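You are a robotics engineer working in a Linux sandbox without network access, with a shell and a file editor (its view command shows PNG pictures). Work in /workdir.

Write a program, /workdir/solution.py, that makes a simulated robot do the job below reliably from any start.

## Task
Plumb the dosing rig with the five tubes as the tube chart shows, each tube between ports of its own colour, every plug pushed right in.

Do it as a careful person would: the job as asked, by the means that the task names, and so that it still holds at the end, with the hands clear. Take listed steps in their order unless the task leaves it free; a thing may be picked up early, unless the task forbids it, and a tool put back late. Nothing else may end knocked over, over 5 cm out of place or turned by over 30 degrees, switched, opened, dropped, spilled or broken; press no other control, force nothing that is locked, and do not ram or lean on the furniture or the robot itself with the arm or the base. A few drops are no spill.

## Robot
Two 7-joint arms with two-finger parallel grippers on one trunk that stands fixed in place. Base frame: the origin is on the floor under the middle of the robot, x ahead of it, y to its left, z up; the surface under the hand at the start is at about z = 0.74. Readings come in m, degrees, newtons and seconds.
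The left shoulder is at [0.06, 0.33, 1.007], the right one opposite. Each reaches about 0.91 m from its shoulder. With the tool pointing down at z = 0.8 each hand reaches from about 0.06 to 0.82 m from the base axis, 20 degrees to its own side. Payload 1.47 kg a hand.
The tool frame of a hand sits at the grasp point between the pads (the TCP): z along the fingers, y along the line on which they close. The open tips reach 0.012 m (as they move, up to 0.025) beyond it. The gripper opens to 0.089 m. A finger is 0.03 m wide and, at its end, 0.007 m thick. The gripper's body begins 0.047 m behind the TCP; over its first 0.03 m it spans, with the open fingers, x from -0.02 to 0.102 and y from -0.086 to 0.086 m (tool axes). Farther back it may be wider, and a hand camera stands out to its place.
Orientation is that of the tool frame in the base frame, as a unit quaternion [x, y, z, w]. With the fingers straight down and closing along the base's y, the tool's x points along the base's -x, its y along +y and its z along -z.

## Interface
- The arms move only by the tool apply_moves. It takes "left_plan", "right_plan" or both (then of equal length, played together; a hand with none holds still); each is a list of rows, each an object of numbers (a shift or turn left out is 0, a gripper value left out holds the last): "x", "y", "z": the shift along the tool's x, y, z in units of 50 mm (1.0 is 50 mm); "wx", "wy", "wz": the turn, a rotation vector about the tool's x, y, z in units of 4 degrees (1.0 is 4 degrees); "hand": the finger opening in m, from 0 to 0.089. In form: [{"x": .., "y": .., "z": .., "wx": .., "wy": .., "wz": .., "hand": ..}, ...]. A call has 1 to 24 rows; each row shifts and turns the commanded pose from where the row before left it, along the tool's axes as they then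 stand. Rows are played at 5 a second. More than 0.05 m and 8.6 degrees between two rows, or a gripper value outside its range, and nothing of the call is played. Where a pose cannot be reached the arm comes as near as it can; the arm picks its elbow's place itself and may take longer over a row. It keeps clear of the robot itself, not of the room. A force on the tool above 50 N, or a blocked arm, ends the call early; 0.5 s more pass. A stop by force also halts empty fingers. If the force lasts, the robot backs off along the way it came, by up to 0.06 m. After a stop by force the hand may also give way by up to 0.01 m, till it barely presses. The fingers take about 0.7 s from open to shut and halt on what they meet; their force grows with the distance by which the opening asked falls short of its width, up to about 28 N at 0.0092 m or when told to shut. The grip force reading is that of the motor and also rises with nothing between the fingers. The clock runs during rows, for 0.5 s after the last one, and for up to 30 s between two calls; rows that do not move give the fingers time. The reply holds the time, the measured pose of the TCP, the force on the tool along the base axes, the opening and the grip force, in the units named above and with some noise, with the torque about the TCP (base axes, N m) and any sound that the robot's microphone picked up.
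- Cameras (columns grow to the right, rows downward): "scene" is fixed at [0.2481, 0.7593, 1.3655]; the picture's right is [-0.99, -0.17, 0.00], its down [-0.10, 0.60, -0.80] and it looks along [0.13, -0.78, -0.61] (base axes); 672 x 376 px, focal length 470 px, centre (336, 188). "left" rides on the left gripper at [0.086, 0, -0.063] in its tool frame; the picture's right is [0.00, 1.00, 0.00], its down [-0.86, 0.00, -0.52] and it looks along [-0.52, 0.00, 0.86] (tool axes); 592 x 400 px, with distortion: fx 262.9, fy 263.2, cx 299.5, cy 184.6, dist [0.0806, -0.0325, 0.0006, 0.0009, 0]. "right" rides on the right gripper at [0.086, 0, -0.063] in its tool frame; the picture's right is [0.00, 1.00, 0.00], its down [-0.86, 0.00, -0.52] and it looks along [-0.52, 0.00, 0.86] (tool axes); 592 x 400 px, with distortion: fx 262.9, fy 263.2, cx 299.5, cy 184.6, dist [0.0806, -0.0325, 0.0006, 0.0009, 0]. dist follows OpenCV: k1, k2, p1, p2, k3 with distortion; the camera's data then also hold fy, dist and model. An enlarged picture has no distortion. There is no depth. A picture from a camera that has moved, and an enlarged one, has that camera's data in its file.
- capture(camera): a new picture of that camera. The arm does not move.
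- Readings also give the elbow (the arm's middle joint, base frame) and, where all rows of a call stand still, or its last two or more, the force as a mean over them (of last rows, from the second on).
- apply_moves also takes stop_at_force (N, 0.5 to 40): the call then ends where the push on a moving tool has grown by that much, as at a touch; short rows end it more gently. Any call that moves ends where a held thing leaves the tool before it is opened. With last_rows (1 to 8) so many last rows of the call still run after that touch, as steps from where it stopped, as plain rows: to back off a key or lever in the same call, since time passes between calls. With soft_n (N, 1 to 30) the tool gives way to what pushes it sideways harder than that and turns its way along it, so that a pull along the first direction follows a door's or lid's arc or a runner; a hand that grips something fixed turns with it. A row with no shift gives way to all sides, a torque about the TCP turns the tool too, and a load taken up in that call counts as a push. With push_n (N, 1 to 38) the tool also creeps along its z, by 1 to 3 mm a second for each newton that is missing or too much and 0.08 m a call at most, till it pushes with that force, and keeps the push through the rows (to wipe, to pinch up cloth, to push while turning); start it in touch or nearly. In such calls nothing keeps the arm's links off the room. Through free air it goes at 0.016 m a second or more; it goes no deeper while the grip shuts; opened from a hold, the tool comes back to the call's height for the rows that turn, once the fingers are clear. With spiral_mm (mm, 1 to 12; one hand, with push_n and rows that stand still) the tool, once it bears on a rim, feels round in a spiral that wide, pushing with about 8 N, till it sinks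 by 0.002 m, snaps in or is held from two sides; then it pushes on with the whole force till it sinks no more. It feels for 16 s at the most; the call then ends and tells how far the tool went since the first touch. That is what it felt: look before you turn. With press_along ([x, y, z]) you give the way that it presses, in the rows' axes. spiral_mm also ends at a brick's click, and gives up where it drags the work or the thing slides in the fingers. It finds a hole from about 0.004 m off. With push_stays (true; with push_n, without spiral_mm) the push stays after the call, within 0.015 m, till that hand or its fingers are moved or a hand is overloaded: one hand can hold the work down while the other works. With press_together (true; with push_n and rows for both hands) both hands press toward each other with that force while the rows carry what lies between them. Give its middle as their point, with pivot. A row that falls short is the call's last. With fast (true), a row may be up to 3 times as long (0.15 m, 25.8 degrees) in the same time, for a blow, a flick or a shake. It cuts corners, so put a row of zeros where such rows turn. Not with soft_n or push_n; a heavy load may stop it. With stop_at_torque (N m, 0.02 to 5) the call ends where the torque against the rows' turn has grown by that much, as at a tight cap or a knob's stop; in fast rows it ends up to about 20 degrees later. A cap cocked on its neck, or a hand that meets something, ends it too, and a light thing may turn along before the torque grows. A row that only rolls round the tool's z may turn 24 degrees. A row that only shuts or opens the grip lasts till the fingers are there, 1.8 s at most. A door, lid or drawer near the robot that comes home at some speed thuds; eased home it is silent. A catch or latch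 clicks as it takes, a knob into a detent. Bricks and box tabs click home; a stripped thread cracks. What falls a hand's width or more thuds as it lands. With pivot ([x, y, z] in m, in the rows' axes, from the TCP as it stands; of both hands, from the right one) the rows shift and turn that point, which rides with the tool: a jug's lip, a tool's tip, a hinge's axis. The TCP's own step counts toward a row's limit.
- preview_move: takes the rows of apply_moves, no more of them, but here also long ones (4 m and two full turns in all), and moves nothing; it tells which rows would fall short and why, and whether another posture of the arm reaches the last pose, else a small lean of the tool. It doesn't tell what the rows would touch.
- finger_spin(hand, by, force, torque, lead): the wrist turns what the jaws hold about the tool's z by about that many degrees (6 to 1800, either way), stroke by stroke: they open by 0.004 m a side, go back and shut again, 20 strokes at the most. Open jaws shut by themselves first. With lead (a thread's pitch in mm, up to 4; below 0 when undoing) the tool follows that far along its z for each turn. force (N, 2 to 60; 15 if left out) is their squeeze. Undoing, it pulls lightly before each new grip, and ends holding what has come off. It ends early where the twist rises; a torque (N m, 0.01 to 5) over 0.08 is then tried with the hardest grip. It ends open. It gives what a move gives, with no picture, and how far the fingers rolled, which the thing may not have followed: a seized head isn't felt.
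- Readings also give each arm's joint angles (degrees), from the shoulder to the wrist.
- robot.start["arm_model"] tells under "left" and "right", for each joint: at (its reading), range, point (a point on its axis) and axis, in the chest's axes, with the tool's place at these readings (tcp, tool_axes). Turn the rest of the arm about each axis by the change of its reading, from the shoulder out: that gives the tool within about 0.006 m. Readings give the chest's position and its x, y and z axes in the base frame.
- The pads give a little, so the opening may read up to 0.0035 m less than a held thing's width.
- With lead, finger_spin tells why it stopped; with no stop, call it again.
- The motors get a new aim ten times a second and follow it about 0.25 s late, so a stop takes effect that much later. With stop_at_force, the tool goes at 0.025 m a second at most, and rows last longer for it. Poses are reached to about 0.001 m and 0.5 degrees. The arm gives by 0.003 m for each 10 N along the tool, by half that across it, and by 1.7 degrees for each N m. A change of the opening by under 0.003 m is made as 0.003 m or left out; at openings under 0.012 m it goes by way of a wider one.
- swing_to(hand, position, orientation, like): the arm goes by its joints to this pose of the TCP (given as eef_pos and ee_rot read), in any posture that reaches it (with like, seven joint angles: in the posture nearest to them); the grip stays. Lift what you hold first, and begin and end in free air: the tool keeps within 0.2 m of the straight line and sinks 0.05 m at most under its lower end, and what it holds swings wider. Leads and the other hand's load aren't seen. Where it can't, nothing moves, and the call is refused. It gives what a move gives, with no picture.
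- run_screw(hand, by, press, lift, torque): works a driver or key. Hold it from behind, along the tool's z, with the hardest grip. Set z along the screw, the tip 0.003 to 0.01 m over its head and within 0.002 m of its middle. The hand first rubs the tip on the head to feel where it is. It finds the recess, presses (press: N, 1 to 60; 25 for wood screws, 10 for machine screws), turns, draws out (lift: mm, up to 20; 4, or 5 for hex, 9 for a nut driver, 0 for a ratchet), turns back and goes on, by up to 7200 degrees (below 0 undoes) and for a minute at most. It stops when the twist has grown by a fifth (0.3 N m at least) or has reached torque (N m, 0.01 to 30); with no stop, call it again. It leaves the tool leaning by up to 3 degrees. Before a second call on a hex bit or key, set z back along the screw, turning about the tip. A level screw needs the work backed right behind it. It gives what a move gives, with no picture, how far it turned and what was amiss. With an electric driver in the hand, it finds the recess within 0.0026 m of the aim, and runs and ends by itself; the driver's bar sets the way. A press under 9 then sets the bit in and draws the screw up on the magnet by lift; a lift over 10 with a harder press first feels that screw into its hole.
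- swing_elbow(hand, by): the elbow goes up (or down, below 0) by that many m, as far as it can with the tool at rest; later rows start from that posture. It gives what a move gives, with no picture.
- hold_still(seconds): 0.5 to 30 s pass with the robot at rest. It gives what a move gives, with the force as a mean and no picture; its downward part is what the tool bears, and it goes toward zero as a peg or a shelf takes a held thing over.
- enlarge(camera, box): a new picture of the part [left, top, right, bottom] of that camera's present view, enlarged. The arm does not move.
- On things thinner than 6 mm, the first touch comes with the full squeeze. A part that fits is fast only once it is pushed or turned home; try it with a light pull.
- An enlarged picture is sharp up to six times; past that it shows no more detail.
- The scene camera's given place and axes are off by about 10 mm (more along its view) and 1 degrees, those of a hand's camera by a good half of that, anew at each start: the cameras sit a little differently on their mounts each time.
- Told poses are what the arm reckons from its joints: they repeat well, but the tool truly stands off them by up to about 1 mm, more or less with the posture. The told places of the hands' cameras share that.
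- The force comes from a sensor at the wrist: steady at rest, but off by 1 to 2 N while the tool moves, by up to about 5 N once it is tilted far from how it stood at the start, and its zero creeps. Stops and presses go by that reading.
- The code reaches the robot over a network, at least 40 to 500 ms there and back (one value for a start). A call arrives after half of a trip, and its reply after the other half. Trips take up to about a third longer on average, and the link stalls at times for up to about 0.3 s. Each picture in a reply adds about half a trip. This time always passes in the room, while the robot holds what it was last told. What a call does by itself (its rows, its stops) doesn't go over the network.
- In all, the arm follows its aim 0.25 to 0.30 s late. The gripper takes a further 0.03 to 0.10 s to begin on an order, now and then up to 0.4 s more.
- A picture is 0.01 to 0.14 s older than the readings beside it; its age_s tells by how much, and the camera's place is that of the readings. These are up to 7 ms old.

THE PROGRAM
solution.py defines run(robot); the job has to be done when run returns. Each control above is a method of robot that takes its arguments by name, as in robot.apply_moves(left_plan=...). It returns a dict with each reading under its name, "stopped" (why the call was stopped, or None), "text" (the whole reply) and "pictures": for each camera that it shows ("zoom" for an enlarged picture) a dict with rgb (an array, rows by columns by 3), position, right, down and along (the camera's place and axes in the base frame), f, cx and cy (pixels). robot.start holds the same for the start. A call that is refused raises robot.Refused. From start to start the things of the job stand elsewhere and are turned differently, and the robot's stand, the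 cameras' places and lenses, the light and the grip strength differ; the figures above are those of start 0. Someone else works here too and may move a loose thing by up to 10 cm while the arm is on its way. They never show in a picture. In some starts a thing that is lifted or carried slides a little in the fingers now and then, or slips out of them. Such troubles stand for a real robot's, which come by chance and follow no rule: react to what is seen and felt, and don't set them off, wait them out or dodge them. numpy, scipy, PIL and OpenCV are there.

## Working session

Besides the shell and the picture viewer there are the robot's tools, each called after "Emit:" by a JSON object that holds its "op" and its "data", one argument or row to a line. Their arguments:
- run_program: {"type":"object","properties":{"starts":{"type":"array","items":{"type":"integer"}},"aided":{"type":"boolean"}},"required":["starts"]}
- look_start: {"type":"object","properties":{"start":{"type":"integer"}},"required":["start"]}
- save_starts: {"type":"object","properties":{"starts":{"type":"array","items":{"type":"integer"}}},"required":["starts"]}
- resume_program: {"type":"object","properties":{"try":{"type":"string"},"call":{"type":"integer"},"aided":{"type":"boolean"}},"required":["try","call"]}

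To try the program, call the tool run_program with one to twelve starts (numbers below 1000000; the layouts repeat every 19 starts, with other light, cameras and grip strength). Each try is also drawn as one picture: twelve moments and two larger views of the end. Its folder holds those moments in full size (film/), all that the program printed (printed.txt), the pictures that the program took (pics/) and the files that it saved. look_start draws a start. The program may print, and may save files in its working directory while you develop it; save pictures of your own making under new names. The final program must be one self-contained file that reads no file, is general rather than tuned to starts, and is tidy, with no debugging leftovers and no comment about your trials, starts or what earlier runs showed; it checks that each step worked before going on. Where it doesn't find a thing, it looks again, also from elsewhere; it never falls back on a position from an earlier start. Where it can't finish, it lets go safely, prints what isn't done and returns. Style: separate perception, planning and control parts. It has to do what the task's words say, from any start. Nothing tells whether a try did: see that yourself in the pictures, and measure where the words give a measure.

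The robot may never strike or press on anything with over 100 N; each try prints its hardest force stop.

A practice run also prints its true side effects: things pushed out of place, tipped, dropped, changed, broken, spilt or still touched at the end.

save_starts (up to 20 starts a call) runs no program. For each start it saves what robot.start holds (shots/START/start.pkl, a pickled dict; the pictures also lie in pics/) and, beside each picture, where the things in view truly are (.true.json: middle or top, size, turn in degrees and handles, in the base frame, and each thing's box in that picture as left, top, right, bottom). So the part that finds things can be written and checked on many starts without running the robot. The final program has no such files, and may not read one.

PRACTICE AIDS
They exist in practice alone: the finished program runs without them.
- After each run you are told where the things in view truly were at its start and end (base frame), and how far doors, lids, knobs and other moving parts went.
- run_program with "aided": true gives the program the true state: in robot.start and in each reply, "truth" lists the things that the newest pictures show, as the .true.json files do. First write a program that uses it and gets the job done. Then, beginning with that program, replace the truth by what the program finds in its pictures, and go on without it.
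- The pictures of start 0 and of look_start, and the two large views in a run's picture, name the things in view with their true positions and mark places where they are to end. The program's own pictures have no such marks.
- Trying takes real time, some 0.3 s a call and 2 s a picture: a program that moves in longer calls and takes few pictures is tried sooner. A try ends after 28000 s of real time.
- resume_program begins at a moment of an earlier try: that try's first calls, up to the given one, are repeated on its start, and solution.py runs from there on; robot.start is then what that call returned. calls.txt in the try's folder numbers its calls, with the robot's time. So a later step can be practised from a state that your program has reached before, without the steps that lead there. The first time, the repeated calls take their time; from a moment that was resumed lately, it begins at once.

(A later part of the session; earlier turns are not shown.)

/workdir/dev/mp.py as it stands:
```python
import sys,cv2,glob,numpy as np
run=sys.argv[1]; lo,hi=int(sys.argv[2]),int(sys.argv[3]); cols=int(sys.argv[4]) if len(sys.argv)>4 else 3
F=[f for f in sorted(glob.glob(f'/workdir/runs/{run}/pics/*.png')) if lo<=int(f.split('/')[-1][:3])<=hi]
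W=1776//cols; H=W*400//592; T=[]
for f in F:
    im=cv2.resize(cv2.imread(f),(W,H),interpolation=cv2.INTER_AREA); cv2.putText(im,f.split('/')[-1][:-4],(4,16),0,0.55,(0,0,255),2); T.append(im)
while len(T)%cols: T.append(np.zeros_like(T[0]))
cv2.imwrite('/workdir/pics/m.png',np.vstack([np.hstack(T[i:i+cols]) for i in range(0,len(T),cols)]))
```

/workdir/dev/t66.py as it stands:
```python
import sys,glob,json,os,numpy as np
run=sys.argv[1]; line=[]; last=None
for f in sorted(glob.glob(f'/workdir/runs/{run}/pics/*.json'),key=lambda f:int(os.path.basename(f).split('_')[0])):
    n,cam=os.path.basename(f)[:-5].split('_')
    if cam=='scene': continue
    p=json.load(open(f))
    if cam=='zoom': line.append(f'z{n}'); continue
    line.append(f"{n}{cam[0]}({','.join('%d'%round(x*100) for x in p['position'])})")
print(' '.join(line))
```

```bash
cd /workdir; python3 dev/mp.py 045_start10006 585 605 4; python3 dev/t66.py 045_start10000 2>&1 | tail -3; cat runs/045_start10000/calls.txt | awk '{printf "%s:%s:%s ", $1,$2,substr($4,1,3)} END{print ""}' | fold -w 4000 | head -c 14000
```

```text
000l(30,8,114) 000r(33,-33,112) 003l(40,0,101) 006l(45,-12,100) 009l(50,-2,100) 011l(45,10,100) 014l(46,3,112) 017l(29,6,111) 022r(40,-20,101) 026r(45,-8,100) 028r(50,-18,100) 031r(45,-30,100) 033r(46,-23,112) 036r(29,-26,111) z044 z047 z065 z067 z086 094l(46,3,112) 096l(29,6,111) 100r(29,-26,111) 102r(46,-23,112) z109 z112 z124 z126 z138 155l(46,3,112) 158l(29,6,111) 161r(46,-23,112) 163r(29,-26,111) z169 z171 z188 z190 z206 212r(46,-23,112) 215r(29,-26,111) 218l(29,6,111) 220l(46,3,112) z226 z228 z237 z239 z258 264l(46,3,112) 266l(29,6,111) 270r(29,-26,111) 272r(46,-23,112) z279 z281 z298 z300 z316 322l(46,3,112) 324l(29,6,111) 327r(46,-23,112) 330r(29,-26,111) z335 342r(46,-23,112) 345r(29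,-26,111) 348l(29,6,111) 350l(46,3,112) 352l(28,-4,99) 355l(35,21,107) 357l(46,13,109) 360r(28,-14,99) 364r(35,-40,107) 367r(46,-32,109) z375 z377 z386 z388 z394 407r(46,-23,112) 409r(29,-26,111) 412l(46,3,112) 414l(29,6,111) z420 z422 z433 z435 z451 457l(46,3,112) 459l(29,6,111) 462r(29,-26,111) 464r(46,-23,112) z471 z473 z490 z492 z508 514l(46,3,112) 516l(29,6,111) 519r(46,-23,112) 521r(29,-26,111) z529 z531 z540 z542 z559 566l(46,3,112) 568l(29,6,111) 571r(29,-26,111) 573r(46,-23,112) z578 z580 588r(46,-23,112) 591r(29,-26,111) 594l(29,6,111) 596l(46,3,112) z602 z604 612r(29,-26,111) 614r(46,-23,112) 617l(46,3,112) 620l(29,6,111) z627 z629 686r(46,-23,112) 688r(29,-26,111) 691l(29,6,111) 693l(46,3,112) z700 z702 z718 z720 z734 741r(29,-26,111) 743r(46,-23,112) 746l(46,3,112) 748l(29,6,111) 753l(29,6,111) 755l(46,3,112) 759r(46,-23,112) 761r(29,-26,111) z766 z768 798r(29,-26,111) 800r(46,-23,112) 804l(46,3,112) 806l(29,6,111) z811 z813 z823 z825 z843 850l(46,3,112) 852l(29,6,111) 855r(46,-23,112) 857r(29,-26,111) z860 z861 z862 z865 z866 z867 z872 z873 z874 z877
1:3.0:swi 2:4.9:swi 3:5.2:cap 4:8.5:swi 5:8.7:cap 6:11.9:swi 7:12.1:cap 8:14.8:swi 9:15.0:cap 10:17.9:swi 11:18.1:cap 12:23.2:swi 13:23.4:cap 14:27.0:swi 15:33.0:swi 16:34.7:swi 17:35.0:cap 18:38.0:swi 19:40.0:swi 20:40.1:cap 21:43.2:swi 22:43.4:cap 23:46.3:swi 24:46.5:cap 25:49.6:swi 26:49.8:cap 27:54.3:swi 28:54.5:cap 29:88.0:swi 30:89.4:app 31:94.5:swi 32:97.2:swi 33:98.2:app 34:98.4:enl 35:99.7:app 36:100.0:enl 37:101.1:app 38:103.5:app 39:104.4:app 40:105.7:app 41:107.1:app 42:108.7:swi 43:110.2:swi 44:111.5:swi 45:113.6:swi 46:115.6:swi 47:117.1:swi 48:118.8:swi 49:120.7:swi 50:122.0:swi 51:122.2:enl 52:124.4:app 53:124.6:enl 54:126.7:app 55:128.0:hol 56:130.0:app 57:137.1:app 58:138.5:app 59:139.8:app 60:141.2:app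 61:142.5:app 62:143.9:app 63:145.2:app 64:146.6:app 65:147.9:app 66:149.5:app 67:150.4:app 68:151.9:app 69:152.2:enl 70:154.1:app 71:160.6:app 72:161.7:swi 73:164.2:swi 74:165.5:app 75:165.7:cap 76:170.7:swi 77:170.9:cap 78:174.4:swi 79:177.8:swi 80:178.1:cap 81:182.5:swi 82:182.7:cap 83:207.8:swi 84:209.2:app 85:214.7:swi 86:217.0:swi 87:217.9:app 88:218.2:enl 89:219.5:app 90:219.7:enl 91:220.9:app 92:223.3:app 93:224.2:app 94:225.5:app 95:226.9:app 96:228.4:swi 97:230.1:swi 98:231.4:swi 99:232.8:swi 100:234.3:swi 101:234.5:enl 102:236.7:app 103:237.0:enl 104:239.1:app 105:240.3:hol 106:242.6:app 107:257.9:app 108:259.2:app 109:260.8:app 110:262.2:app 111:263.7:app 112:264.7:app 113:266.2:app 114:266.5:enl 115:268.4:app 116:274.4:app 117:276.1:swi 118:277.3:app 119:278.7:app 120:279.9:app 121:282.1:swi 122:284.7:swi 123:286.2:app 124:286.5:cap 125:291.4:swi 126:291.6:cap 127:295.2:swi 128:298.2:swi 129:298.4:cap 130:302.8:swi 131:303.0:cap 132:334.4:app 133:339.3:swi 134:342.0:swi 135:343.0:app 136:343.2:enl 137:344.6:app 138:344.8:enl 139:345.9:app 140:348.2:app 141:349.2:app 142:350.4:app 143:351.7:app 144:353.1:swi 145:354.6:swi 146:356.0:swi 147:357.1:swi 148:358.9:swi 149:360.1:swi 150:361.6:swi 151:363.1:swi 152:364.9:swi 153:366.1:swi 154:366.4:enl 155:368.7:app 156:369.1:enl 157:371.2:app 158:372.4:hol 159:374.7:app 160:383.3:app 161:384.6:app 162:386.0:app 163:387.3:app 164:388.6:app 165:390.0:app 166:391.3:app 167:392.8:app 168:393.7:app 169:395.3:app 170:395.5:enl 171:397.5:app 172:403.9:app 173:405.2:swi 174:408.5:swi 175:409.8:app 176:410.1:cap 177:414.4:swi 178:414.6:cap 179:418.2:swi 180:421.6:swi 181:421.8:cap 182:426.8:swi 183:427.0:cap 184:450.9:app 185:453.3:swi 186:454.6:swi 187:455.5:app 188:455.8:enl 189:457.1:app 190:457.3:enl 191:458.5:app 192:460.5:app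 193:461.6:app 194:462.9:app 195:464.5:swi 196:466.0:swi 197:467.4:swi 198:468.5:swi 199:468.7:enl 200:470.9:app 201:471.3:enl 202:473.5:app 203:474.8:hol 204:477.3:app 205:485.0:app 206:486.4:app 207:487.8:app 208:489.2:app 209:490.5:app 210:491.9:app 211:493.2:app 212:494.6:app 213:496.0:app 214:497.3:app 215:498.9:app 216:499.9:app 217:501.4:app 218:501.7:enl 219:503.6:app 220:509.9:app 221:511.0:swi 222:513.3:swi 223:514.8:app 224:515.1:cap 225:520.0:swi 226:520.3:cap 227:524.0:swi 228:527.5:swi 229:527.8:cap 230:532.1:swi 231:532.3:cap 232:566.0:swi 233:567.4:app 234:572.6:swi 235:575.6:swi 236:576.6:app 237:576.9:enl 238:578.2:app 239:578.4:enl 240:579.6:app 241:582.0:app 242:583.0:app 243:584.4:app 244:585.7:app 245:587.3:swi 246:589.7:swi 247:591.2:swi 248:592.5:swi 249:594.3:swi 250:596.3:swi 251:597.9:swi 252:599.4:swi 253:601.1:swi 254:602.9:swi 255:603.1:enl 256:605.5:app 257:605.7:enl 258:607.9:app 259:609.2:hol 260:611.6:app 261:618.5:app 262:619.9:app 263:621.2:app 264:622.6:app 265:623.9:app 266:625.3:app 267:626.6:app 268:628.0:app 269:629.6:app 270:630.6:app 271:633.0:app 272:633.2:enl 273:635.1:app 274:641.7:app 275:642.8:swi 276:645.4:swi 277:646.9:app 278:647.2:cap 279:652.1:swi 280:652.3:cap 281:655.9:swi 282:658.7:swi 283:659.0:cap 284:664.1:swi 285:664.6:cap 286:678.6:app 287:683.2:swi 288:685.8:swi 289:686.7:app 290:687.0:enl 291:688.6:app 292:689.5:app 293:690.5:app 294:693.3:swi 295:694.8:swi 296:696.1:app 297:
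696.3:cap 298:700.6:swi 299:700.9:cap 300:704.5:swi 301:707.8:swi 302:708.0:cap 303:713.0:swi 304:713.2:cap 305:721.3:swi 306:721.5:cap 307:723.4:swi 308:724.8:swi 309:725.1:cap 310:729.9:swi 311:730.2:cap 312:732.6:swi 313:735.3:swi 314:735.5:cap 315:740.9:swi 316:743.7:swi 317:743.9:cap 318:746.8:swi 319:748.7:swi 320:748.9:cap 321:777.2:swi 322:778.6:app 323:780.7:swi 324:782.4:swi 325:783.4:swi 326:784.5:app 327:784.6:enl 328:786.0:app 329:786.2:enl 330:787.5:app 331:789.5:app 332:791.0:app 333:792.4:app 334:793.8:swi 335:795.4:swi 336:796.8:swi 337:797.8:swi 338:798.1:enl 339:800.4:app 340:800.7:enl 341:802.9:app 342:804.1:hol 343:805.7:app 344:817.9:app 345:819.2:app 346:819.4:enl 347:822.4:app 348:823.7:swi 349:825.0:swi 350:826.6:swi 351:828.0:swi 352:830.4:app 353:831.7:app 354:833.6:app 355:841.0:app 356:843.9:swi 357:845.7:app 358:845.9:cap 359:850.2:swi 360:850.4:cap 361:854.1:swi 362:857.5:swi 363:857.8:cap 364:863.5:swi 365:863.7:cap 366:880.1:app 367:883.0:swi 368:884.5:swi 369:885.4:app 370:885.7:enl 371:887.0:app 372:887.2:enl 373:888.4:app 374:890.8:app 375:891.7:app 376:892.9:app 377:894.2:app 378:896.7:swi 379:898.8:swi 380:900.7:swi 381:902.1:swi 382:903.4:swi 383:903.7:enl 384:905.9:app 385:906.1:enl 386:908.1:app 387:909.3:hol 388:911.5:app 389:918.8:app 390:920.1:app 391:921.5:app 392:922.8:app 393:924.2:app 394:925.5:app 395:926.9:app 396:928.2:app 397:930.2:app 398:931.2:app 399:932.8:app 400:933.0:enl 401:935.1:app 402:940.3:app 403:941.5:swi 404:943.9:swi 405:945.2:app 406:945.4:cap 407:950.3:swi 408:950.5:cap 409:954.0:swi 410:957.5:swi 411:957.7:cap 412:962.1:swi 413:962.3:cap 414:984.2:swi 415:985.6:app 416:988.4:swi 417:990.0:swi 418:991.0:app 419:991.2:enl 420:992.6:app 421:992.8:enl 422:994.1:app 423:996.0:app 424:997.4:app 425:998.7:app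 426:1000.2:swi 427:1001.5:swi 428:1003.1:swi 429:1005.1:swi 430:1006.6:swi 431:1008.0:swi 432:1009.1:swi 433:1011.1:swi 434:1012.6:swi 435:1013.7:swi 436:1013.9:enl 437:1016.0:app 438:1016.2:enl 439:1018.3:app 440:1019.5:hol 441:1021.7:app 442:1028.1:app 443:1029.5:app 444:1030.8:app 445:1032.2:app 446:1033.5:app 447:1034.9:app 448:1036.3:app 449:1037.6:app 450:1039.1:app 451:1040.0:app 452:1041.6:app 453:1041.8:enl 454:1043.8:app 455:1050.4:app 456:1051.8:swi 457:1054.8:swi 458:1056.2:app 459:1056.5:cap 460:1061.4:swi 461:1061.6:cap 462:1065.3:swi 463:1068.3:swi 464:1068.6:cap 465:1072.9:swi 466:1073.1:cap 467:1087.5:swi 468:1088.9:app 469:1093.6:swi 470:1096.3:swi 471:1098.2:swi 472:1099.2:app 473:1099.4:enl 474:1100.8:app 475:1101.1:enl 476:1103.0:app 477:1105.1:app 478:1107.1:app 479:1108.4:app 480:1109.8:swi 481:1111.2:swi 482:1112.5:swi 483:1113.6:swi 484:1113.9:enl 485:1116.0:app 486:1116.3:enl 487:1118.2:app 488:1119.4:hol 489:1121.6:app 490:1131.6:app 491:1132.9:app 492:1134.3:app 493:1135.6:app 494:1137.0:app 495:1138.3:app 496:1139.6:app 497:1141.0:app 498:1142.3:app 499:1143.7:app 500:1145.4:app 501:1146.3:app 502:1147.9:app 503:1148.1:enl 504:1150.0:app 505:1156.1:app 506:1157.2:swi 507:1159.6:swi 508:1160.9:app 509:1161.1:cap 510:1166.1:swi 511:1166.3:cap 512:1169.8:swi 513:1173.3:swi 514:1173.5:cap 515:1177.8:swi 516:1178.0:cap 517:1187.7:app 518:1190.9:swi 519:1192.1:swi 520:1193.0:app 521:1193.2:enl 522:1194.5:app 523:1194.8:enl 524:1195.9:app 525:1197.9:app 526:1199.8:app 527:1207.4:app 528:1208.5:swi 529:1211.5:swi 530:1212.9:app 531:1213.1:cap 532:1217.4:swi 533:1217.7:cap 534:1221.2:swi 535:1224.6:swi 536:1224.9:cap 537:1229.8:swi 538:1230.0:cap 539:1244.0:swi 540:1245.5:app 541:1248.6:swi 542:1250.0:swi 543:1251.0:app 544:1251.2:enl 545:1252.5:app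 546:1252.8:enl 547:1254.1:app 548:1255.7:app 549:1257.6:app 550:1265.0:app 551:1266.2:swi 552:1268.5:swi 553:1270.0:app 554:1270.2:cap 555:1274.5:swi 556:1274.7:cap 557:1277.8:swi 558:1281.2:swi 559:1281.5:cap 560:1286.4:swi 561:1286.6:cap 562:1299.5:swi 563:1301.1:app 564:1305.8:swi 565:1308.2:swi 566:1311.1:swi 567:1312.1:app 568:1312.3:enl 569:1313.6:app 570:1313.8:enl 571:1315.0:app 572:1317
.4:app 573:1318.3:app 574:1319.5:app 575:1320.8:app 576:1322.6:swi 577:1324.6:swi 578:1326.6:swi 579:1328.0:swi 580:1330.3:swi 581:1331.8:swi 582:1332.9:app 583:1334.7:app 584:1336.1:app 585:1337.7:swi 586:1339.3:app 587:1340.7:app 588:1342.3:swi 589:1343.7:app 590:1344.9:app 591:1346.5:swi 592:1347.9:app 593:1349.1:app 594:1350.0:app 595:1351.8:app 596:1353.0:app 597:1354.3:app 598:1355.2:app 599:1356.2:app 600:1360.2:swi 601:1363.6:swi 602:1366.8:swi 603:1368.2:app 604:1368.4:cap 605:1372.8:swi 606:1373.0:cap 607:1376.6:swi 608:1380.1:swi 609:1380.3:cap 610:1385.2:swi 611:1385.4:cap 612:1400.8:swi 613:1402.1:app 614:1406.4:swi 615:1408.9:swi 616:1410.2:swi 617:1411.1:app 618:1411.4:enl 619:1412.7:app 620:1412.9:enl 621:1414.1:app 622:1416.5:app 623:1417.4:app 624:1418.8:app 625:1420.1:app 626:1421.5:swi 627:1422.8:swi 628:1424.9:swi 629:1428.3:swi 630:1429.7:swi 631:1431.3:swi 632:1432.6:swi 633:1434.3:swi 634:1435.5:swi 635:1435.7:enl 636:1437.7:app 637:1437.9:enl 638:1439.7:app 639:1441.0:hol 640:1443.3:app 641:1450.2:app 642:1451.6:app 643:1452.9:app 644:1454.2:app 645:1455.6:app 646:1456.9:app 647:1458.2:app 648:1459.8:app 649:1460.7:app 650:1462.3:app 651:1462.5:enl 652:1464.5:app 653:1465.7:app 654:1471.2:app 655:1472.3:swi 656:1474.9:swi 657:1476.5:app 658:1476.7:cap 659:1481.1:swi 660:1481.3:cap 661:1484.3:swi 662:1487.9:swi 663:1488.1:cap 664:1493.0:swi 665:1493.3:cap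 666:1500.3:swi 667:1501.8:app 668:1530.1:swi 669:1530.3:cap 670:1535.2:swi 671:1535.4:cap 672:1539.0:swi 673:1541.9:swi 674:1543.2:app 675:1543.4:cap 676:1547.8:swi 677:1548.0:cap 678:1554.1:app 679:1558.9:swi 680:1561.2:swi 681:1562.1:app 682:1562.4:enl 683:1563.7:app 684:1563.9:enl 685:1565.1:app 686:1567.6:app 687:1568.5:app 688:1569.7:app 689:1571.0:app 690:1572.4:swi 691:1573.6:swi 692:1576.1:app 693:1577.9:app 694:1579.1:app 695:1580.1:app 696:1582.0:swi 697:1583.6:swi 698:1584.7:swi 699:1586.8:app 700:1588.0:app 701:1589.8:app 702:1597.3:app 703:1598.5:swi 704:1602.2:swi 705:1603.7:app 706:1603.9:cap 707:1608.3:swi 708:1608.5:cap 709:1612.3:swi 710:1616.4:swi 711:1616.6:cap 712:1622.3:swi 713:1622.5:cap 714:1628.0:app 715:1632.9:swi 716:1634.0:swi 717:1635.1:app 718:1635.3:enl 719:1636.7:app 720:1636.9:enl 721:1638.1:app 722:1640.4:app 723:1641.3:app 724:1642.5:app 725:1643.8:app 726:1645.8:swi 727:1647.4:swi 728:1649.1:swi 729:1650.3:swi 730:1650.5:enl 731:1653.4:app 732:1653.6:enl 733:1655.5:app 734:1656.7:hol 735:1658.9:app 736:1665.5:app 737:1666.8:app 738:1668.1:app 739:1669.5:app 740:1670.9:app 741:1672.3:app 742:1673.6:app 743:1674.9:app 744:1676.3:app 745:1677.7:app 746:1679.0:app 747:1680.7:app 748:1681.6:app 749:1683.1:app 750:1683.3:enl 751:1685.2:app 752:1692.0:app 753:1693.1:swi 754:1695.9:swi 755:1697.2:app 756:1697.5:cap 757:1702.4:swi 758:1702.6:cap 759:1706.3:swi 760:1709.1:swi 761:1709.4:cap 762:1714.5:swi 763:1714.8:cap 764:1718.8:swi 765:1720.5:swi 766:1720.7:enl 767:1721.1:enl 768:1721.6:enl 769:1725.4:swi 770:1727.0:swi 771:1727.2:enl 772:1727.6:enl 773:1728.0:enl 774:1730.9:swi 775:1733.5:swi 776:1735.3:swi 777:1737.9:swi 778:1738.1:enl 779:1738.5:enl 780:1738.9:enl 781:1741.8:swi 782:1744.0:swi 783:1744.2:enl 784:1746.3:app 785:1747.2:app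 786:1752.3:swi 
```

View /workdir/pics/m.png

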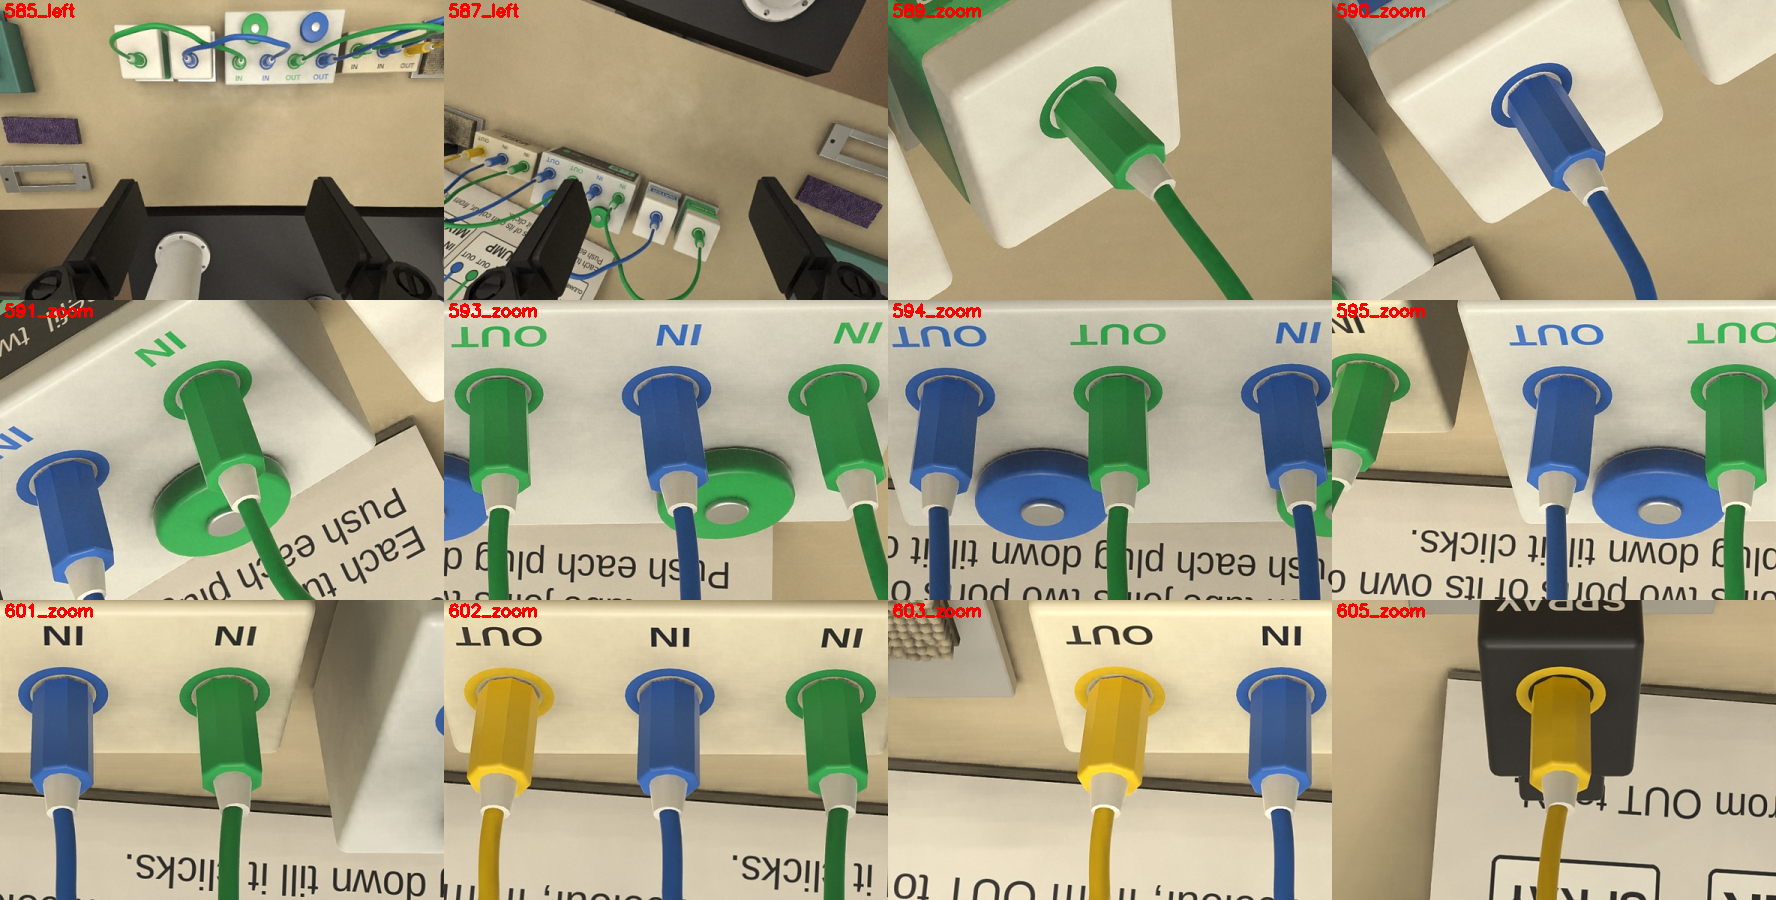

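```bash
cd /workdir; cat src/p3.py
```

```text
# ======================================================================================
# Control
# ======================================================================================

class Setback(Exception):
    """A step did not work out; the job goes on from a fresh look."""


class Refusal(Setback):
    """The robot would not carry out a call."""


class Barred(Setback):
    """An arm found no way to where it should go."""


class Rethink(Setback):
    """A plan does not fit what a closer look showed; nothing has been moved yet."""


@contextmanager
def tolerating(consequence):
    """Report a setback in a step that the job can do without, and go on."""
    try:
        yield
    except Setback as setback:
        print(f"{consequence}: {setback}")


def plan_row(shift, spin):
    """The row of apply_moves for a shift and a rotation vector in the tool's axes."""
    return dict(zip(("x", "y", "z", "wx", "wy", "wz"), map(float, np.r_[shift / 0.05, np.degrees(spin) / 4])))


class Hands:
    """The robot's two arms and their cameras, with the latest readings."""

    def __init__(self, robot):
        self.robot = robot
        self.reading = robot.start
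        self.arms = {hand: Arm(robot.start, hand) for hand in HANDS}
        self.room = Room(self.arms)
        self.gains = dict.fromkeys(HANDS, 1.0)
        self.gains = {hand: colour_gains(self.view(hand, robot.start["pictures"][hand])) for hand in HANDS}

    def call(self, name, **arguments):
        try:
            self.reading = getattr(self.robot, name)(**arguments)
        except self.robot.Refused as refusal:
            raise Refusal(f"{name} refused: {refusal}") from None
        if any(words in (self.reading["stopped"] or "") for words in ("was blocked", "passed its limit")):
            raise Setback(self.reading["stopped"])
        return self.reading

    def pose(self, hand):
        return (np.array(self.reading[hand + "_eef_pos"], float),
                Rotation.from_quat(self.reading[hand + "_ee_rot"]).as_matrix())

    def joints(self, hand):
        return np.radians(self.reading[hand + "_joint angles"])

    def opening(self, hand):
        return float(self.reading[hand + "_opening"])

    def force(self, hand):
        return np.array(self.reading[hand + "_wrist_force"], float)

    def load(self, hand):
        """Force and torque on the tool, as two rows."""
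        return np.array([self.force(hand), self.reading[hand + "_ft_torque"]], float)

    def heard(self, sound):
        return any(line.startswith("heard") and sound in line for line in self.reading["text"].splitlines())

    def view(self, hand, picture):
        mount = self.room.rig.mounts[hand] if self.room.rig else np.zeros(6)
        return View(picture, hand, self.opening(hand), self.gains[hand], mount)

    def look(self, hand):
        return self.view(hand, self.robot.capture(camera=hand)["pictures"][hand])

    def zoom(self, hand, point, reach):
        """An enlarged picture of what lies within some reach of a point."""
        position, axes = self.pose(hand)
        right, down, along = (axes @ CAMERA_AXES).T
        whole = self.view(hand, dict(self.robot.start["pictures"][hand], position=position + axes @ CAMERA_PLACE,
                                     right=right, down=down, along=along))
        size = np.array([whole.width, whole.height])
        half = size * min(0.49, reach / whole.pixel_size(point) / whole.height)
        middle = np.clip(whole.project(point), half, size - half)
        box = [int(v) for v in (*(middle - half), *(middle + half))]
        return self.view(hand, self.robot.enlarge(camera=hand, box=box)["pictures"]["zoom"])

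    def grip(self, hand, opening):
        if abs(self.opening(hand) - opening) > 0.002:
            self.call("apply_moves", **{hand + "_plan": [{"hand": float(opening)}]})

    def slide(self, hand, position, axes=None, step=0.02, opening=None, **options):
        """Move the tool in a straight line. Returns why it stopped early, or None."""
        start, start_axes = self.pose(hand)
        spin = np.zeros(3) if axes is None else turn_of(start_axes.T @ axes)
        shift = position - start
        count = int(max(1, np.ceil(np.linalg.norm(shift) / step), np.ceil(np.linalg.norm(spin) / 0.09)))
        rows = []
        for k in range(count):
            rows.append(plan_row((start_axes @ turn(spin * k / count)).T @ shift / count, spin / count))
        if opening is not None:
            rows[0]["hand"] = float(opening)
        for first in range(0, count, 24):
            stopped = self.call("apply_moves", **{hand + "_plan": rows[first:first + 24]}, **options)["stopped"]
            if stopped:
                return stopped
        return None

    def nudge(self, hand, shift, spin, pivot):
        """Shift the commanded pose and turn it about a point, then rest so that the load reads true."""
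        position, axes = self.pose(hand)
        self.call("apply_moves", **{hand + "_plan": [plan_row(shift @ axes, spin @ axes), {}, {}]},
                  pivot=((pivot - position) @ axes).tolist())

    def swing(self, hand, q, splits=2):
        """Go by the joints to a posture, in shorter hops if the robot will not do it in one."""
        tcp, tool = (part[0] for part in self.arms[hand].frames(q[None])[:2])
        try:
            self.call("swing_to", hand=hand, position=tcp.tolist(), like=np.degrees(q).tolist(),
                      orientation=Rotation.from_matrix(tool).as_quat().tolist())
        except Refusal:
            if splits:
                self.swing(hand, (self.joints(hand) + q) / 2, splits - 1)
                self.swing(hand, q, splits - 1)
                return
            self.slide(hand, tcp, tool)
        if np.linalg.norm(self.pose(hand)[0] - tcp) > 0.015:
            raise Barred(f"the {hand} arm fell short")

    def make_room(self, hand, wanted):
        """Edge a cramped arm away from what it is close to."""
        for _ in range(6):
            pose = plan_escape(self.room, hand, self.joints(hand), self.joints(other_hand(hand)),
                               self.opening(hand), wanted)
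            if pose is None or self.slide(hand, *pose, stop_at_force=8):
                return

    def travel(self, hand, q):
        """Bring an empty hand to a posture; if the way is barred, once more from a freer start."""
        try:
            self.follow_route(hand, q)
        except Barred:
            self.make_room(hand, 0.07)
            self.follow_route(hand, q)

    def follow_route(self, hand, q):
        """Swing to a posture along a free route; the other arm makes way if need be."""
        if np.abs(q - self.joints(hand)).max() < 0.06:
            return
        other = other_hand(hand)
        route = plan_route(self.room, hand, self.joints(hand), q, self.joints(other), self.opening(hand))
        if route is None and not self.parked(other) and not is_parked(q):
            self.park(other)
            route = plan_route(self.room, hand, self.joints(hand), q, self.joints(other), self.opening(hand))
        if route is None:
            raise Barred(f"no free route for the {hand} arm")
        for posture in route:
            self.swing(hand, posture)

    def parked(self, hand):
        return is_parked(self.joints(hand))

    def park(self, hand):
        """Fold an arm away to its own side, out of the other's way."""
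        if not self.parked(hand):
            self.travel(hand, np.r_[PARKED[:6], np.clip(self.joints(hand)[6], -2.5, 2.5)])

    def point_camera(self, hand, eye, target, picture_down):
        """Bring a hand's camera to a place; it may be rolled if that suits the arm."""
        poses = [(*camera_pose(eye, target, turn(UP * roll) @ picture_down), 0.7 * abs(roll))
                 for roll in (0.0, -0.35, 0.35, -0.8, 0.8)]
        q = plan_posture(self.room, hand, poses, self.joints(hand), PARKED, self.opening(hand))
        if q is None:
            raise Setback(f"the {hand} camera cannot get to {np.round(eye, 2)}")
        if self.room.arm_clearance(hand, q[None], self.joints(other_hand(hand)))[0] < 0.015:
            self.park(other_hand(hand))
        self.travel(hand, q)
```

```bash
cd /workdir; cat src/p3b.py
```

```text
# ---------------------------------------------------------------------------- handling a plug

SQUEEZE = 0.011                 # asking for this much less than a thing's width gives the hardest grip
HARDEST_PUSH = 34.0             # N, to make a plug snap in
LAST_PUSH = 18.0                # N, to close the gap that is left after the snap
FREE_HEIGHT = 0.23              # above the bench, over the tops of the tubes
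HOME_DEPTH = SPIGOT_END - BODY_HALF
PROUD = 0.0015                  # a plug that stands higher than this in its port is not home


def holds_plug(hands, hand, width=2 * BODY_RADIUS):
    return -0.0045 < hands.opening(hand) - width < 0.0025


def close_on(hands, hand, grip):
    """Shut the fingers. Returns whether they hold what the grip is meant for."""
    hands.grip(hand, max(0.0, grip.width - SQUEEZE))
    return holds_plug(hands, hand, grip.width)


def check_approach(hands, hand, grip):
    position, axes = hands.pose(hand)
    aside = np.linalg.norm(np.cross(position - grip.position, grip.axes[:, 2]))
    if aside > 0.003 or np.linalg.norm(turn_of(axes.T @ grip.axes)) > 0.06:
        raise Rethink(f"the {hand} hand cannot line up with the {grip.hold.colour} plug")


def take(hands, hand, plug, grip):
    """From the start of the approach, find a plug closely and grip it. Returns the grip made."""
    views = []
    for distance in (APPROACH, 0.024):
        hands.slide(hand, grip.position - distance * grip.axes[:, 2], grip.axes, opening=grip.opening)
        views.append(hands.zoom(hand, plug.centre, 0.038))
        spread = pose_spread(0.0025 * np.eye(3), 0.1 * np.array(across(plug.axis)))
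        found = search_plug(views, plug, spread * (1.0 if len(views) == 1 else 0.6))
        if found.match < 0.35:
            raise Setback(f"the {plug.colour} plug is not where it was seen")
        plug.centre, plug.axis = found.centre, found.axis
        grip = make_grip(hands.room.rig, plug, grip.plug_frame[:, 1], grip.slant, grip.opening, grip.by_spigot)
    ahead = grip.axes[:, 2]
    hands.slide(hand, grip.position - 0.016 * ahead, grip.axes)
    check_approach(hands, hand, grip)
    touched = hands.slide(hand, grip.position + (0.004 if grip.shortfall > 0.001 else 0.0) * ahead, grip.axes,
                          step=0.003, stop_at_force=3)
    check_approach(hands, hand, grip)
    position = hands.pose(hand)[0]
    if (grip.position - position) @ ahead > 0.003:
        raise Setback(f"the fingers did not get down beside the {plug.colour} plug")
    if touched:
        hands.slide(hand, position - 0.001 * ahead)
    if not close_on(hands, hand, grip):
        hands.grip(hand, grip.opening)
        raise Setback(f"the fingers did not close squarely on the {plug.colour} plug")
    return grip


def measure_hold(hands, hand, hold):
    """A close picture of the plug in a hand, and the plug's pose in the tool frame."""
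    position, axes = hands.pose(hand)
    guess = Plug(hold.colour, position + axes @ hold.centre, axes @ hold.axis)
    view = hands.zoom(hand, guess.at(0.012), 0.036)
    plug = measure_held(view, guess, axes)
    if plug.match < 0.55:
        raise Setback(f"the {hold.colour} plug does not show between the fingers")
    return view, Plug(hold.colour, (plug.centre - position) @ axes, plug.axis @ axes, plug.match)


def carry(hands, hand, way, width=2 * BODY_RADIUS):
    """Take a held plug along some postures, from the first of them."""
    for q in thin_out(hands.room, hand, way):
        before = hands.force(hand)
        try:
            hands.swing(hand, q)
        finally:
            if not holds_plug(hands, hand, width):
                raise Setback("the plug slipped out of the fingers")
        if np.linalg.norm(hands.force(hand) - before) > 12.0:
            raise Setback("the tube is caught")


def aim(hands, hand, hold, port, front):
    """Bring a held plug just above a port by sight. Returns the hold and the tool pose for home."""
    place = hands.room.rig.port(port)
    for height in (0.013, 0.006):
        view, hold = measure_hold(hands, hand, hold)
        ring = measure_ring(view, port, place, 0.004)
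        place = place if ring is None else ring
        home = plan_seat(hands.room, hand, hold, place, front, hands.joints(hand))
        if home is None:
            raise Setback(f"the {hold.colour} plug has turned too far in the fingers")
        hands.slide(hand, home[0] + (HOME_DEPTH + height) * UP, home[1], step=0.01)
    return hold, home


def free_load(hands, hand):
    """What the wrist reads while the hand touches nothing."""
    hands.call("hold_still", seconds=0.5)
    return hands.load(hand)


def push_home(hands, hand, port, tare):
    """Push a plug that has entered its port until it has snapped in and bears firmly, or the force is spent.

    Side forces and bending would wedge the spigot in its bore, so the hand yields to both.
    Returns by how much the arm has given under the push.
    """
    bore = hands.room.rig.port(port) - 0.003 * UP
    level = np.array([1.0, 1.0, 0.0])
    commanded, limit = hands.pose(hand)[0][2], HARDEST_PUSH
    with tolerating("a push was cut short"):
        for _ in range(16):
            force, torque = hands.load(hand) - tare
            if hands.heard("snap"):
                limit = LAST_PUSH
            if force[2] > limit:
                break
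            bending = torque + np.cross(hands.pose(hand)[0] - bore, force)
            step = 0.004 if force[2] < 4 else 0.002
            hands.nudge(hand, 0.0003 * force * level - step * UP, np.clip(0.07 * bending * level, -0.02, 0.02), bore)
            commanded -= step
        return hands.pose(hand)[0][2] - commanded
    return 0.0


def insert(hands, hand, hold, port, front):
    """Put a held plug's spigot into a port, feeling for the hole if it meets the rim.

    Returns what the wrist read before the touch.
    """
    for spiral in (5, 7, 9):
        hold, (home, axes) = aim(hands, hand, hold, port, front)
        tare = free_load(hands, hand)
        hands.slide(hand, home + (HOME_DEPTH - 0.005) * UP, axes, step=0.002, stop_at_force=2.5)
        down = hands.pose(hand)[1].T @ -UP
        hands.call("apply_moves", **{hand + "_plan": [{}] * 3}, push_n=10, spiral_mm=spiral, press_along=down.tolist())
        position = hands.pose(hand)[0]
        if not holds_plug(hands, hand):
            raise Setback("the plug slipped out of the fingers")
        if position[2] - home[2] < HOME_DEPTH - 0.004:
            return tare
        hands.slide(hand, position + (HOVER - 0.004) * UP, step=0.01)
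    raise Setback(f"the plug did not find its way into {PORT_NAME[port]}")


def check_port(hands, hand, port):
    """Note from a close picture whether a plug stands in a port, and how far out."""
    rig, gaps = hands.room.rig, hands.room.gaps
    gap = measure_gap(hands.zoom(hand, rig.port(port) + 0.018 * UP, 0.036), rig, port)
    gaps.pop(port, None)
    if gap is not None:
        gaps[port] = gap


def seat(hands, hand, port, tare):
    """Push a plug home, let go of it and check from close by how it stands."""
    give = push_home(hands, hand, port, tare)
    hands.grip(hand, RELEASE)
    hands.slide(hand, hands.pose(hand)[0] + (give + 0.002) * UP)
    position, axes = hands.pose(hand)
    hands.slide(hand, position - BACK_OFF * axes[:, 2] + 0.002 * UP, step=0.01)
    check_port(hands, hand, port)


def approach_port(hands, regrip):
    """Bring open fingers in front of the plug in a port, and look at it."""
    hand, grip = regrip.hand, regrip.grip
    hands.park(other_hand(hand))
    hands.grip(hand, grip.opening)
    hands.travel(hand, regrip.above)
    hands.slide(hand, grip.position - BACK_OFF * grip.axes[:, 2], grip.axes)
    check_port(hands, hand, regrip.port)


def take_seated(hands, regrip):
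    """Grip the plug in a port. Returns what the wrist read before the touch."""
    hand, grip = regrip.hand, regrip.grip
    if hands.slide(hand, grip.position, grip.axes, step=0.004, stop_at_force=5):
        raise Setback(f"the fingers met something beside {PORT_NAME[regrip.port]}")
    tare = free_load(hands, hand)
    if not close_on(hands, hand, grip):
        raise Setback(f"the fingers did not close squarely on the plug in {PORT_NAME[regrip.port]}")
    return tare


def press_again(hands, port):
    """Take a fresh hold of a plug that stands out of its port and push it home."""
    regrip = plan_press(hands.room, port)
    if regrip is None:
        raise Setback(f"neither hand gets at the plug in {PORT_NAME[port]}")
    approach_port(hands, regrip)
    if hands.room.gaps.get(port, 0.0) > PROUD:
        seat(hands, regrip.hand, port, take_seated(hands, regrip))


def withdraw(hands, hand):
    """Take a hand back along its fingers and up above the tubes; if it meets one, round it by the front."""
    position, axes = hands.pose(hand)
    if position[2] > TABLE_Z + FREE_HEIGHT - 0.02:
        return
    hands.slide(hand, position - 0.025 * axes[:, 2] + 0.004 * UP, stop_at_force=8)
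    hands.make_room(hand, 0.0)
    for _ in range(4):
        if not hands.slide(hand, np.r_[hands.pose(hand)[0][:2], TABLE_Z + FREE_HEIGHT], stop_at_force=5):
            return
        hands.slide(hand, hands.pose(hand)[0] - (0.03, 0.0, 0.003), stop_at_force=8)


def let_go(hands, hand):
    """Open a hand: wide, so that nothing stays hooked in it, unless other things are close."""
    position, axes = hands.pose(hand)
    fingers = position + finger_outline(0.06) @ axes.T
    roomy = (hands.room.solid_distance(fingers).min() > 0.004
             and segment_distance(fingers, hands.room.standing(but=None)).min() > BODY_RADIUS + 0.004)
    hands.grip(hand, 0.06 if roomy else RELEASE)


def clear_hands(hands):
    """Open the hands and bring them into free air."""
    for hand in HANDS:
        with tolerating("a hand was left where it is"):
            if hands.opening(hand) < 0.02:
                let_go(hands, hand)
            if not hands.parked(hand):
                withdraw(hands, hand)


def lay_down(hands, hand):
    hands.slide(hand, hands.pose(hand)[0] - LIFT * UP, step=0.004, stop_at_force=3)


def put_back(hands, hand, way):
    """Carry a plug back along as much of a way as it has come, and lay it down."""
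    hands.slide(hand, hands.pose(hand)[0] + 0.02 * UP, stop_at_force=5)
    here = np.argmin(np.linalg.norm(way - hands.joints(hand), axis=1))
    carry(hands, hand, np.vstack([hands.joints(hand), way[here::-1]]))
    lay_down(hands, hand)


def run_transfer(hands, transfer):
    hand, room = transfer.hand, hands.room
    hands.park(other_hand(hand))
    hands.grip(hand, transfer.grip.opening)
    hands.travel(hand, transfer.above)
    grip = take(hands, hand, transfer.plug, transfer.grip)
    try:
        hands.slide(hand, hands.pose(hand)[0] + LIFT * UP, step=0.01)
        carry(hands, hand, transfer.carry, grip.width)
        if transfer.port is None:
            lay_down(hands, hand)
            return
        tare = insert(hands, hand, grip.hold, transfer.port, transfer.front)
    except Setback:
        if holds_plug(hands, hand):
            with tolerating("the plug was not put back"):
                put_back(hands, hand, transfer.carry)
        raise
    room.show(room.without(transfer.plug).plugs)
    room.tubes = np.vstack([room.tubes, transfer.arch])
    seat(hands, hand, transfer.port, tare)


def run_removal(hands, regrip):
    """Pull a plug out of its port and lay its tube down on the bench."""
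    hand = regrip.hand
    approach_port(hands, regrip)
    if regrip.port not in hands.room.gaps:
        return
    take_seated(hands, regrip)
    if hands.slide(hand, hands.pose(hand)[0] + (HOME_DEPTH + HOVER) * UP, step=0.004, stop_at_force=25):
        raise Setback(f"the plug does not come out of {PORT_NAME[regrip.port]}")
    del hands.room.gaps[regrip.port]
    carry(hands, hand, regrip.carry)
    lay_down(hands, hand)
```

```bash
cd /workdir; python3 dev/mp.py 045_start10000 566 702 5; cat dev/notes.py | head -120
```

```text
MOST_STEPS=20
def _last_truth():
    seen={}
    for e in LOG[-4:]:
        for t in e['truth'] or []:
            if t['name'].endswith('tube plug'): seen[t['name'],tuple(np.round(t['centre'],2))]=t
    return list(seen.values())
def note_survey(hands,views):
    rig=hands.room.rig; P=hands.room.plugs; T=_last_truth()
    SURVEYS.append(dict(rig=(rig.pose,rig.mounts),gains=hands.gains,gaps=dict(hands.room.gaps),ids=[v.log_id for v in views],mounts=[v.mount for v in views]))
    print('SURVEY',len(SURVEYS)-1,[v.log_id for v in views],'n',len(P),'in',sorted(p.port for p in P if p.port is not None),file=SPY.trace)
    for p in P:
        ts=[t for t in T if t['name'].startswith(p.colour)]
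        d=min([np.array(t['centre'])-p.at(0.003) for t in ts],key=np.linalg.norm)*1e3 if ts else np.zeros(3)
        print('     ',p.colour[:4],rig.local(p.centre).round(3),p.axis.round(2),'m%.2f'%p.match,'err',d.round(0),'port',p.port,'->',P.index(p.partner) if p.partner else None,file=SPY.trace)
def note_transfer(hands,T):
    rig=hands.room.rig
    s='%s %s %s dip %d -> %s cost %.1f grip %.1f sl %d d%.1f o%d az %d'%(T.hand[0],T.plug.colour[0],rig.local(T.plug.centre).round(2),np.degrees(np.arcsin(-T.plug.axis[2])),T.port,T.cost,T.grip.cost,np.degrees(T.grip.slant).round(),T.grip.depth*1e3,T.grip.opening*1e3,np.degrees(np.arcsin(T.front[1])).round() if T.port is not None else 0)
    print('TRANSFER',s,getattr(T,'info',''),file=SPY.trace,flush=True)

_take_stock,_run_transfer,_check_port,_press_again,_run_removal=take_stock,run_transfer,check_port,press_again,run_removal
def take_stock(hands,views): _take_stock(hands,views); note_survey(hands,views)
def run_transfer(hands,T): note_transfer(hands,T); _run_transfer(hands,T)
def check_port(hands,hand,port): _check_port(hands,hand,port); print("   gap",port,hands.room.gaps.get(port))
def press_again(hands,port): print("press",port); _press_again(hands,port)
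def run_removal(hands,R): print("removal",R.hand,R.port,R.cost); _run_removal(hands,R)
```

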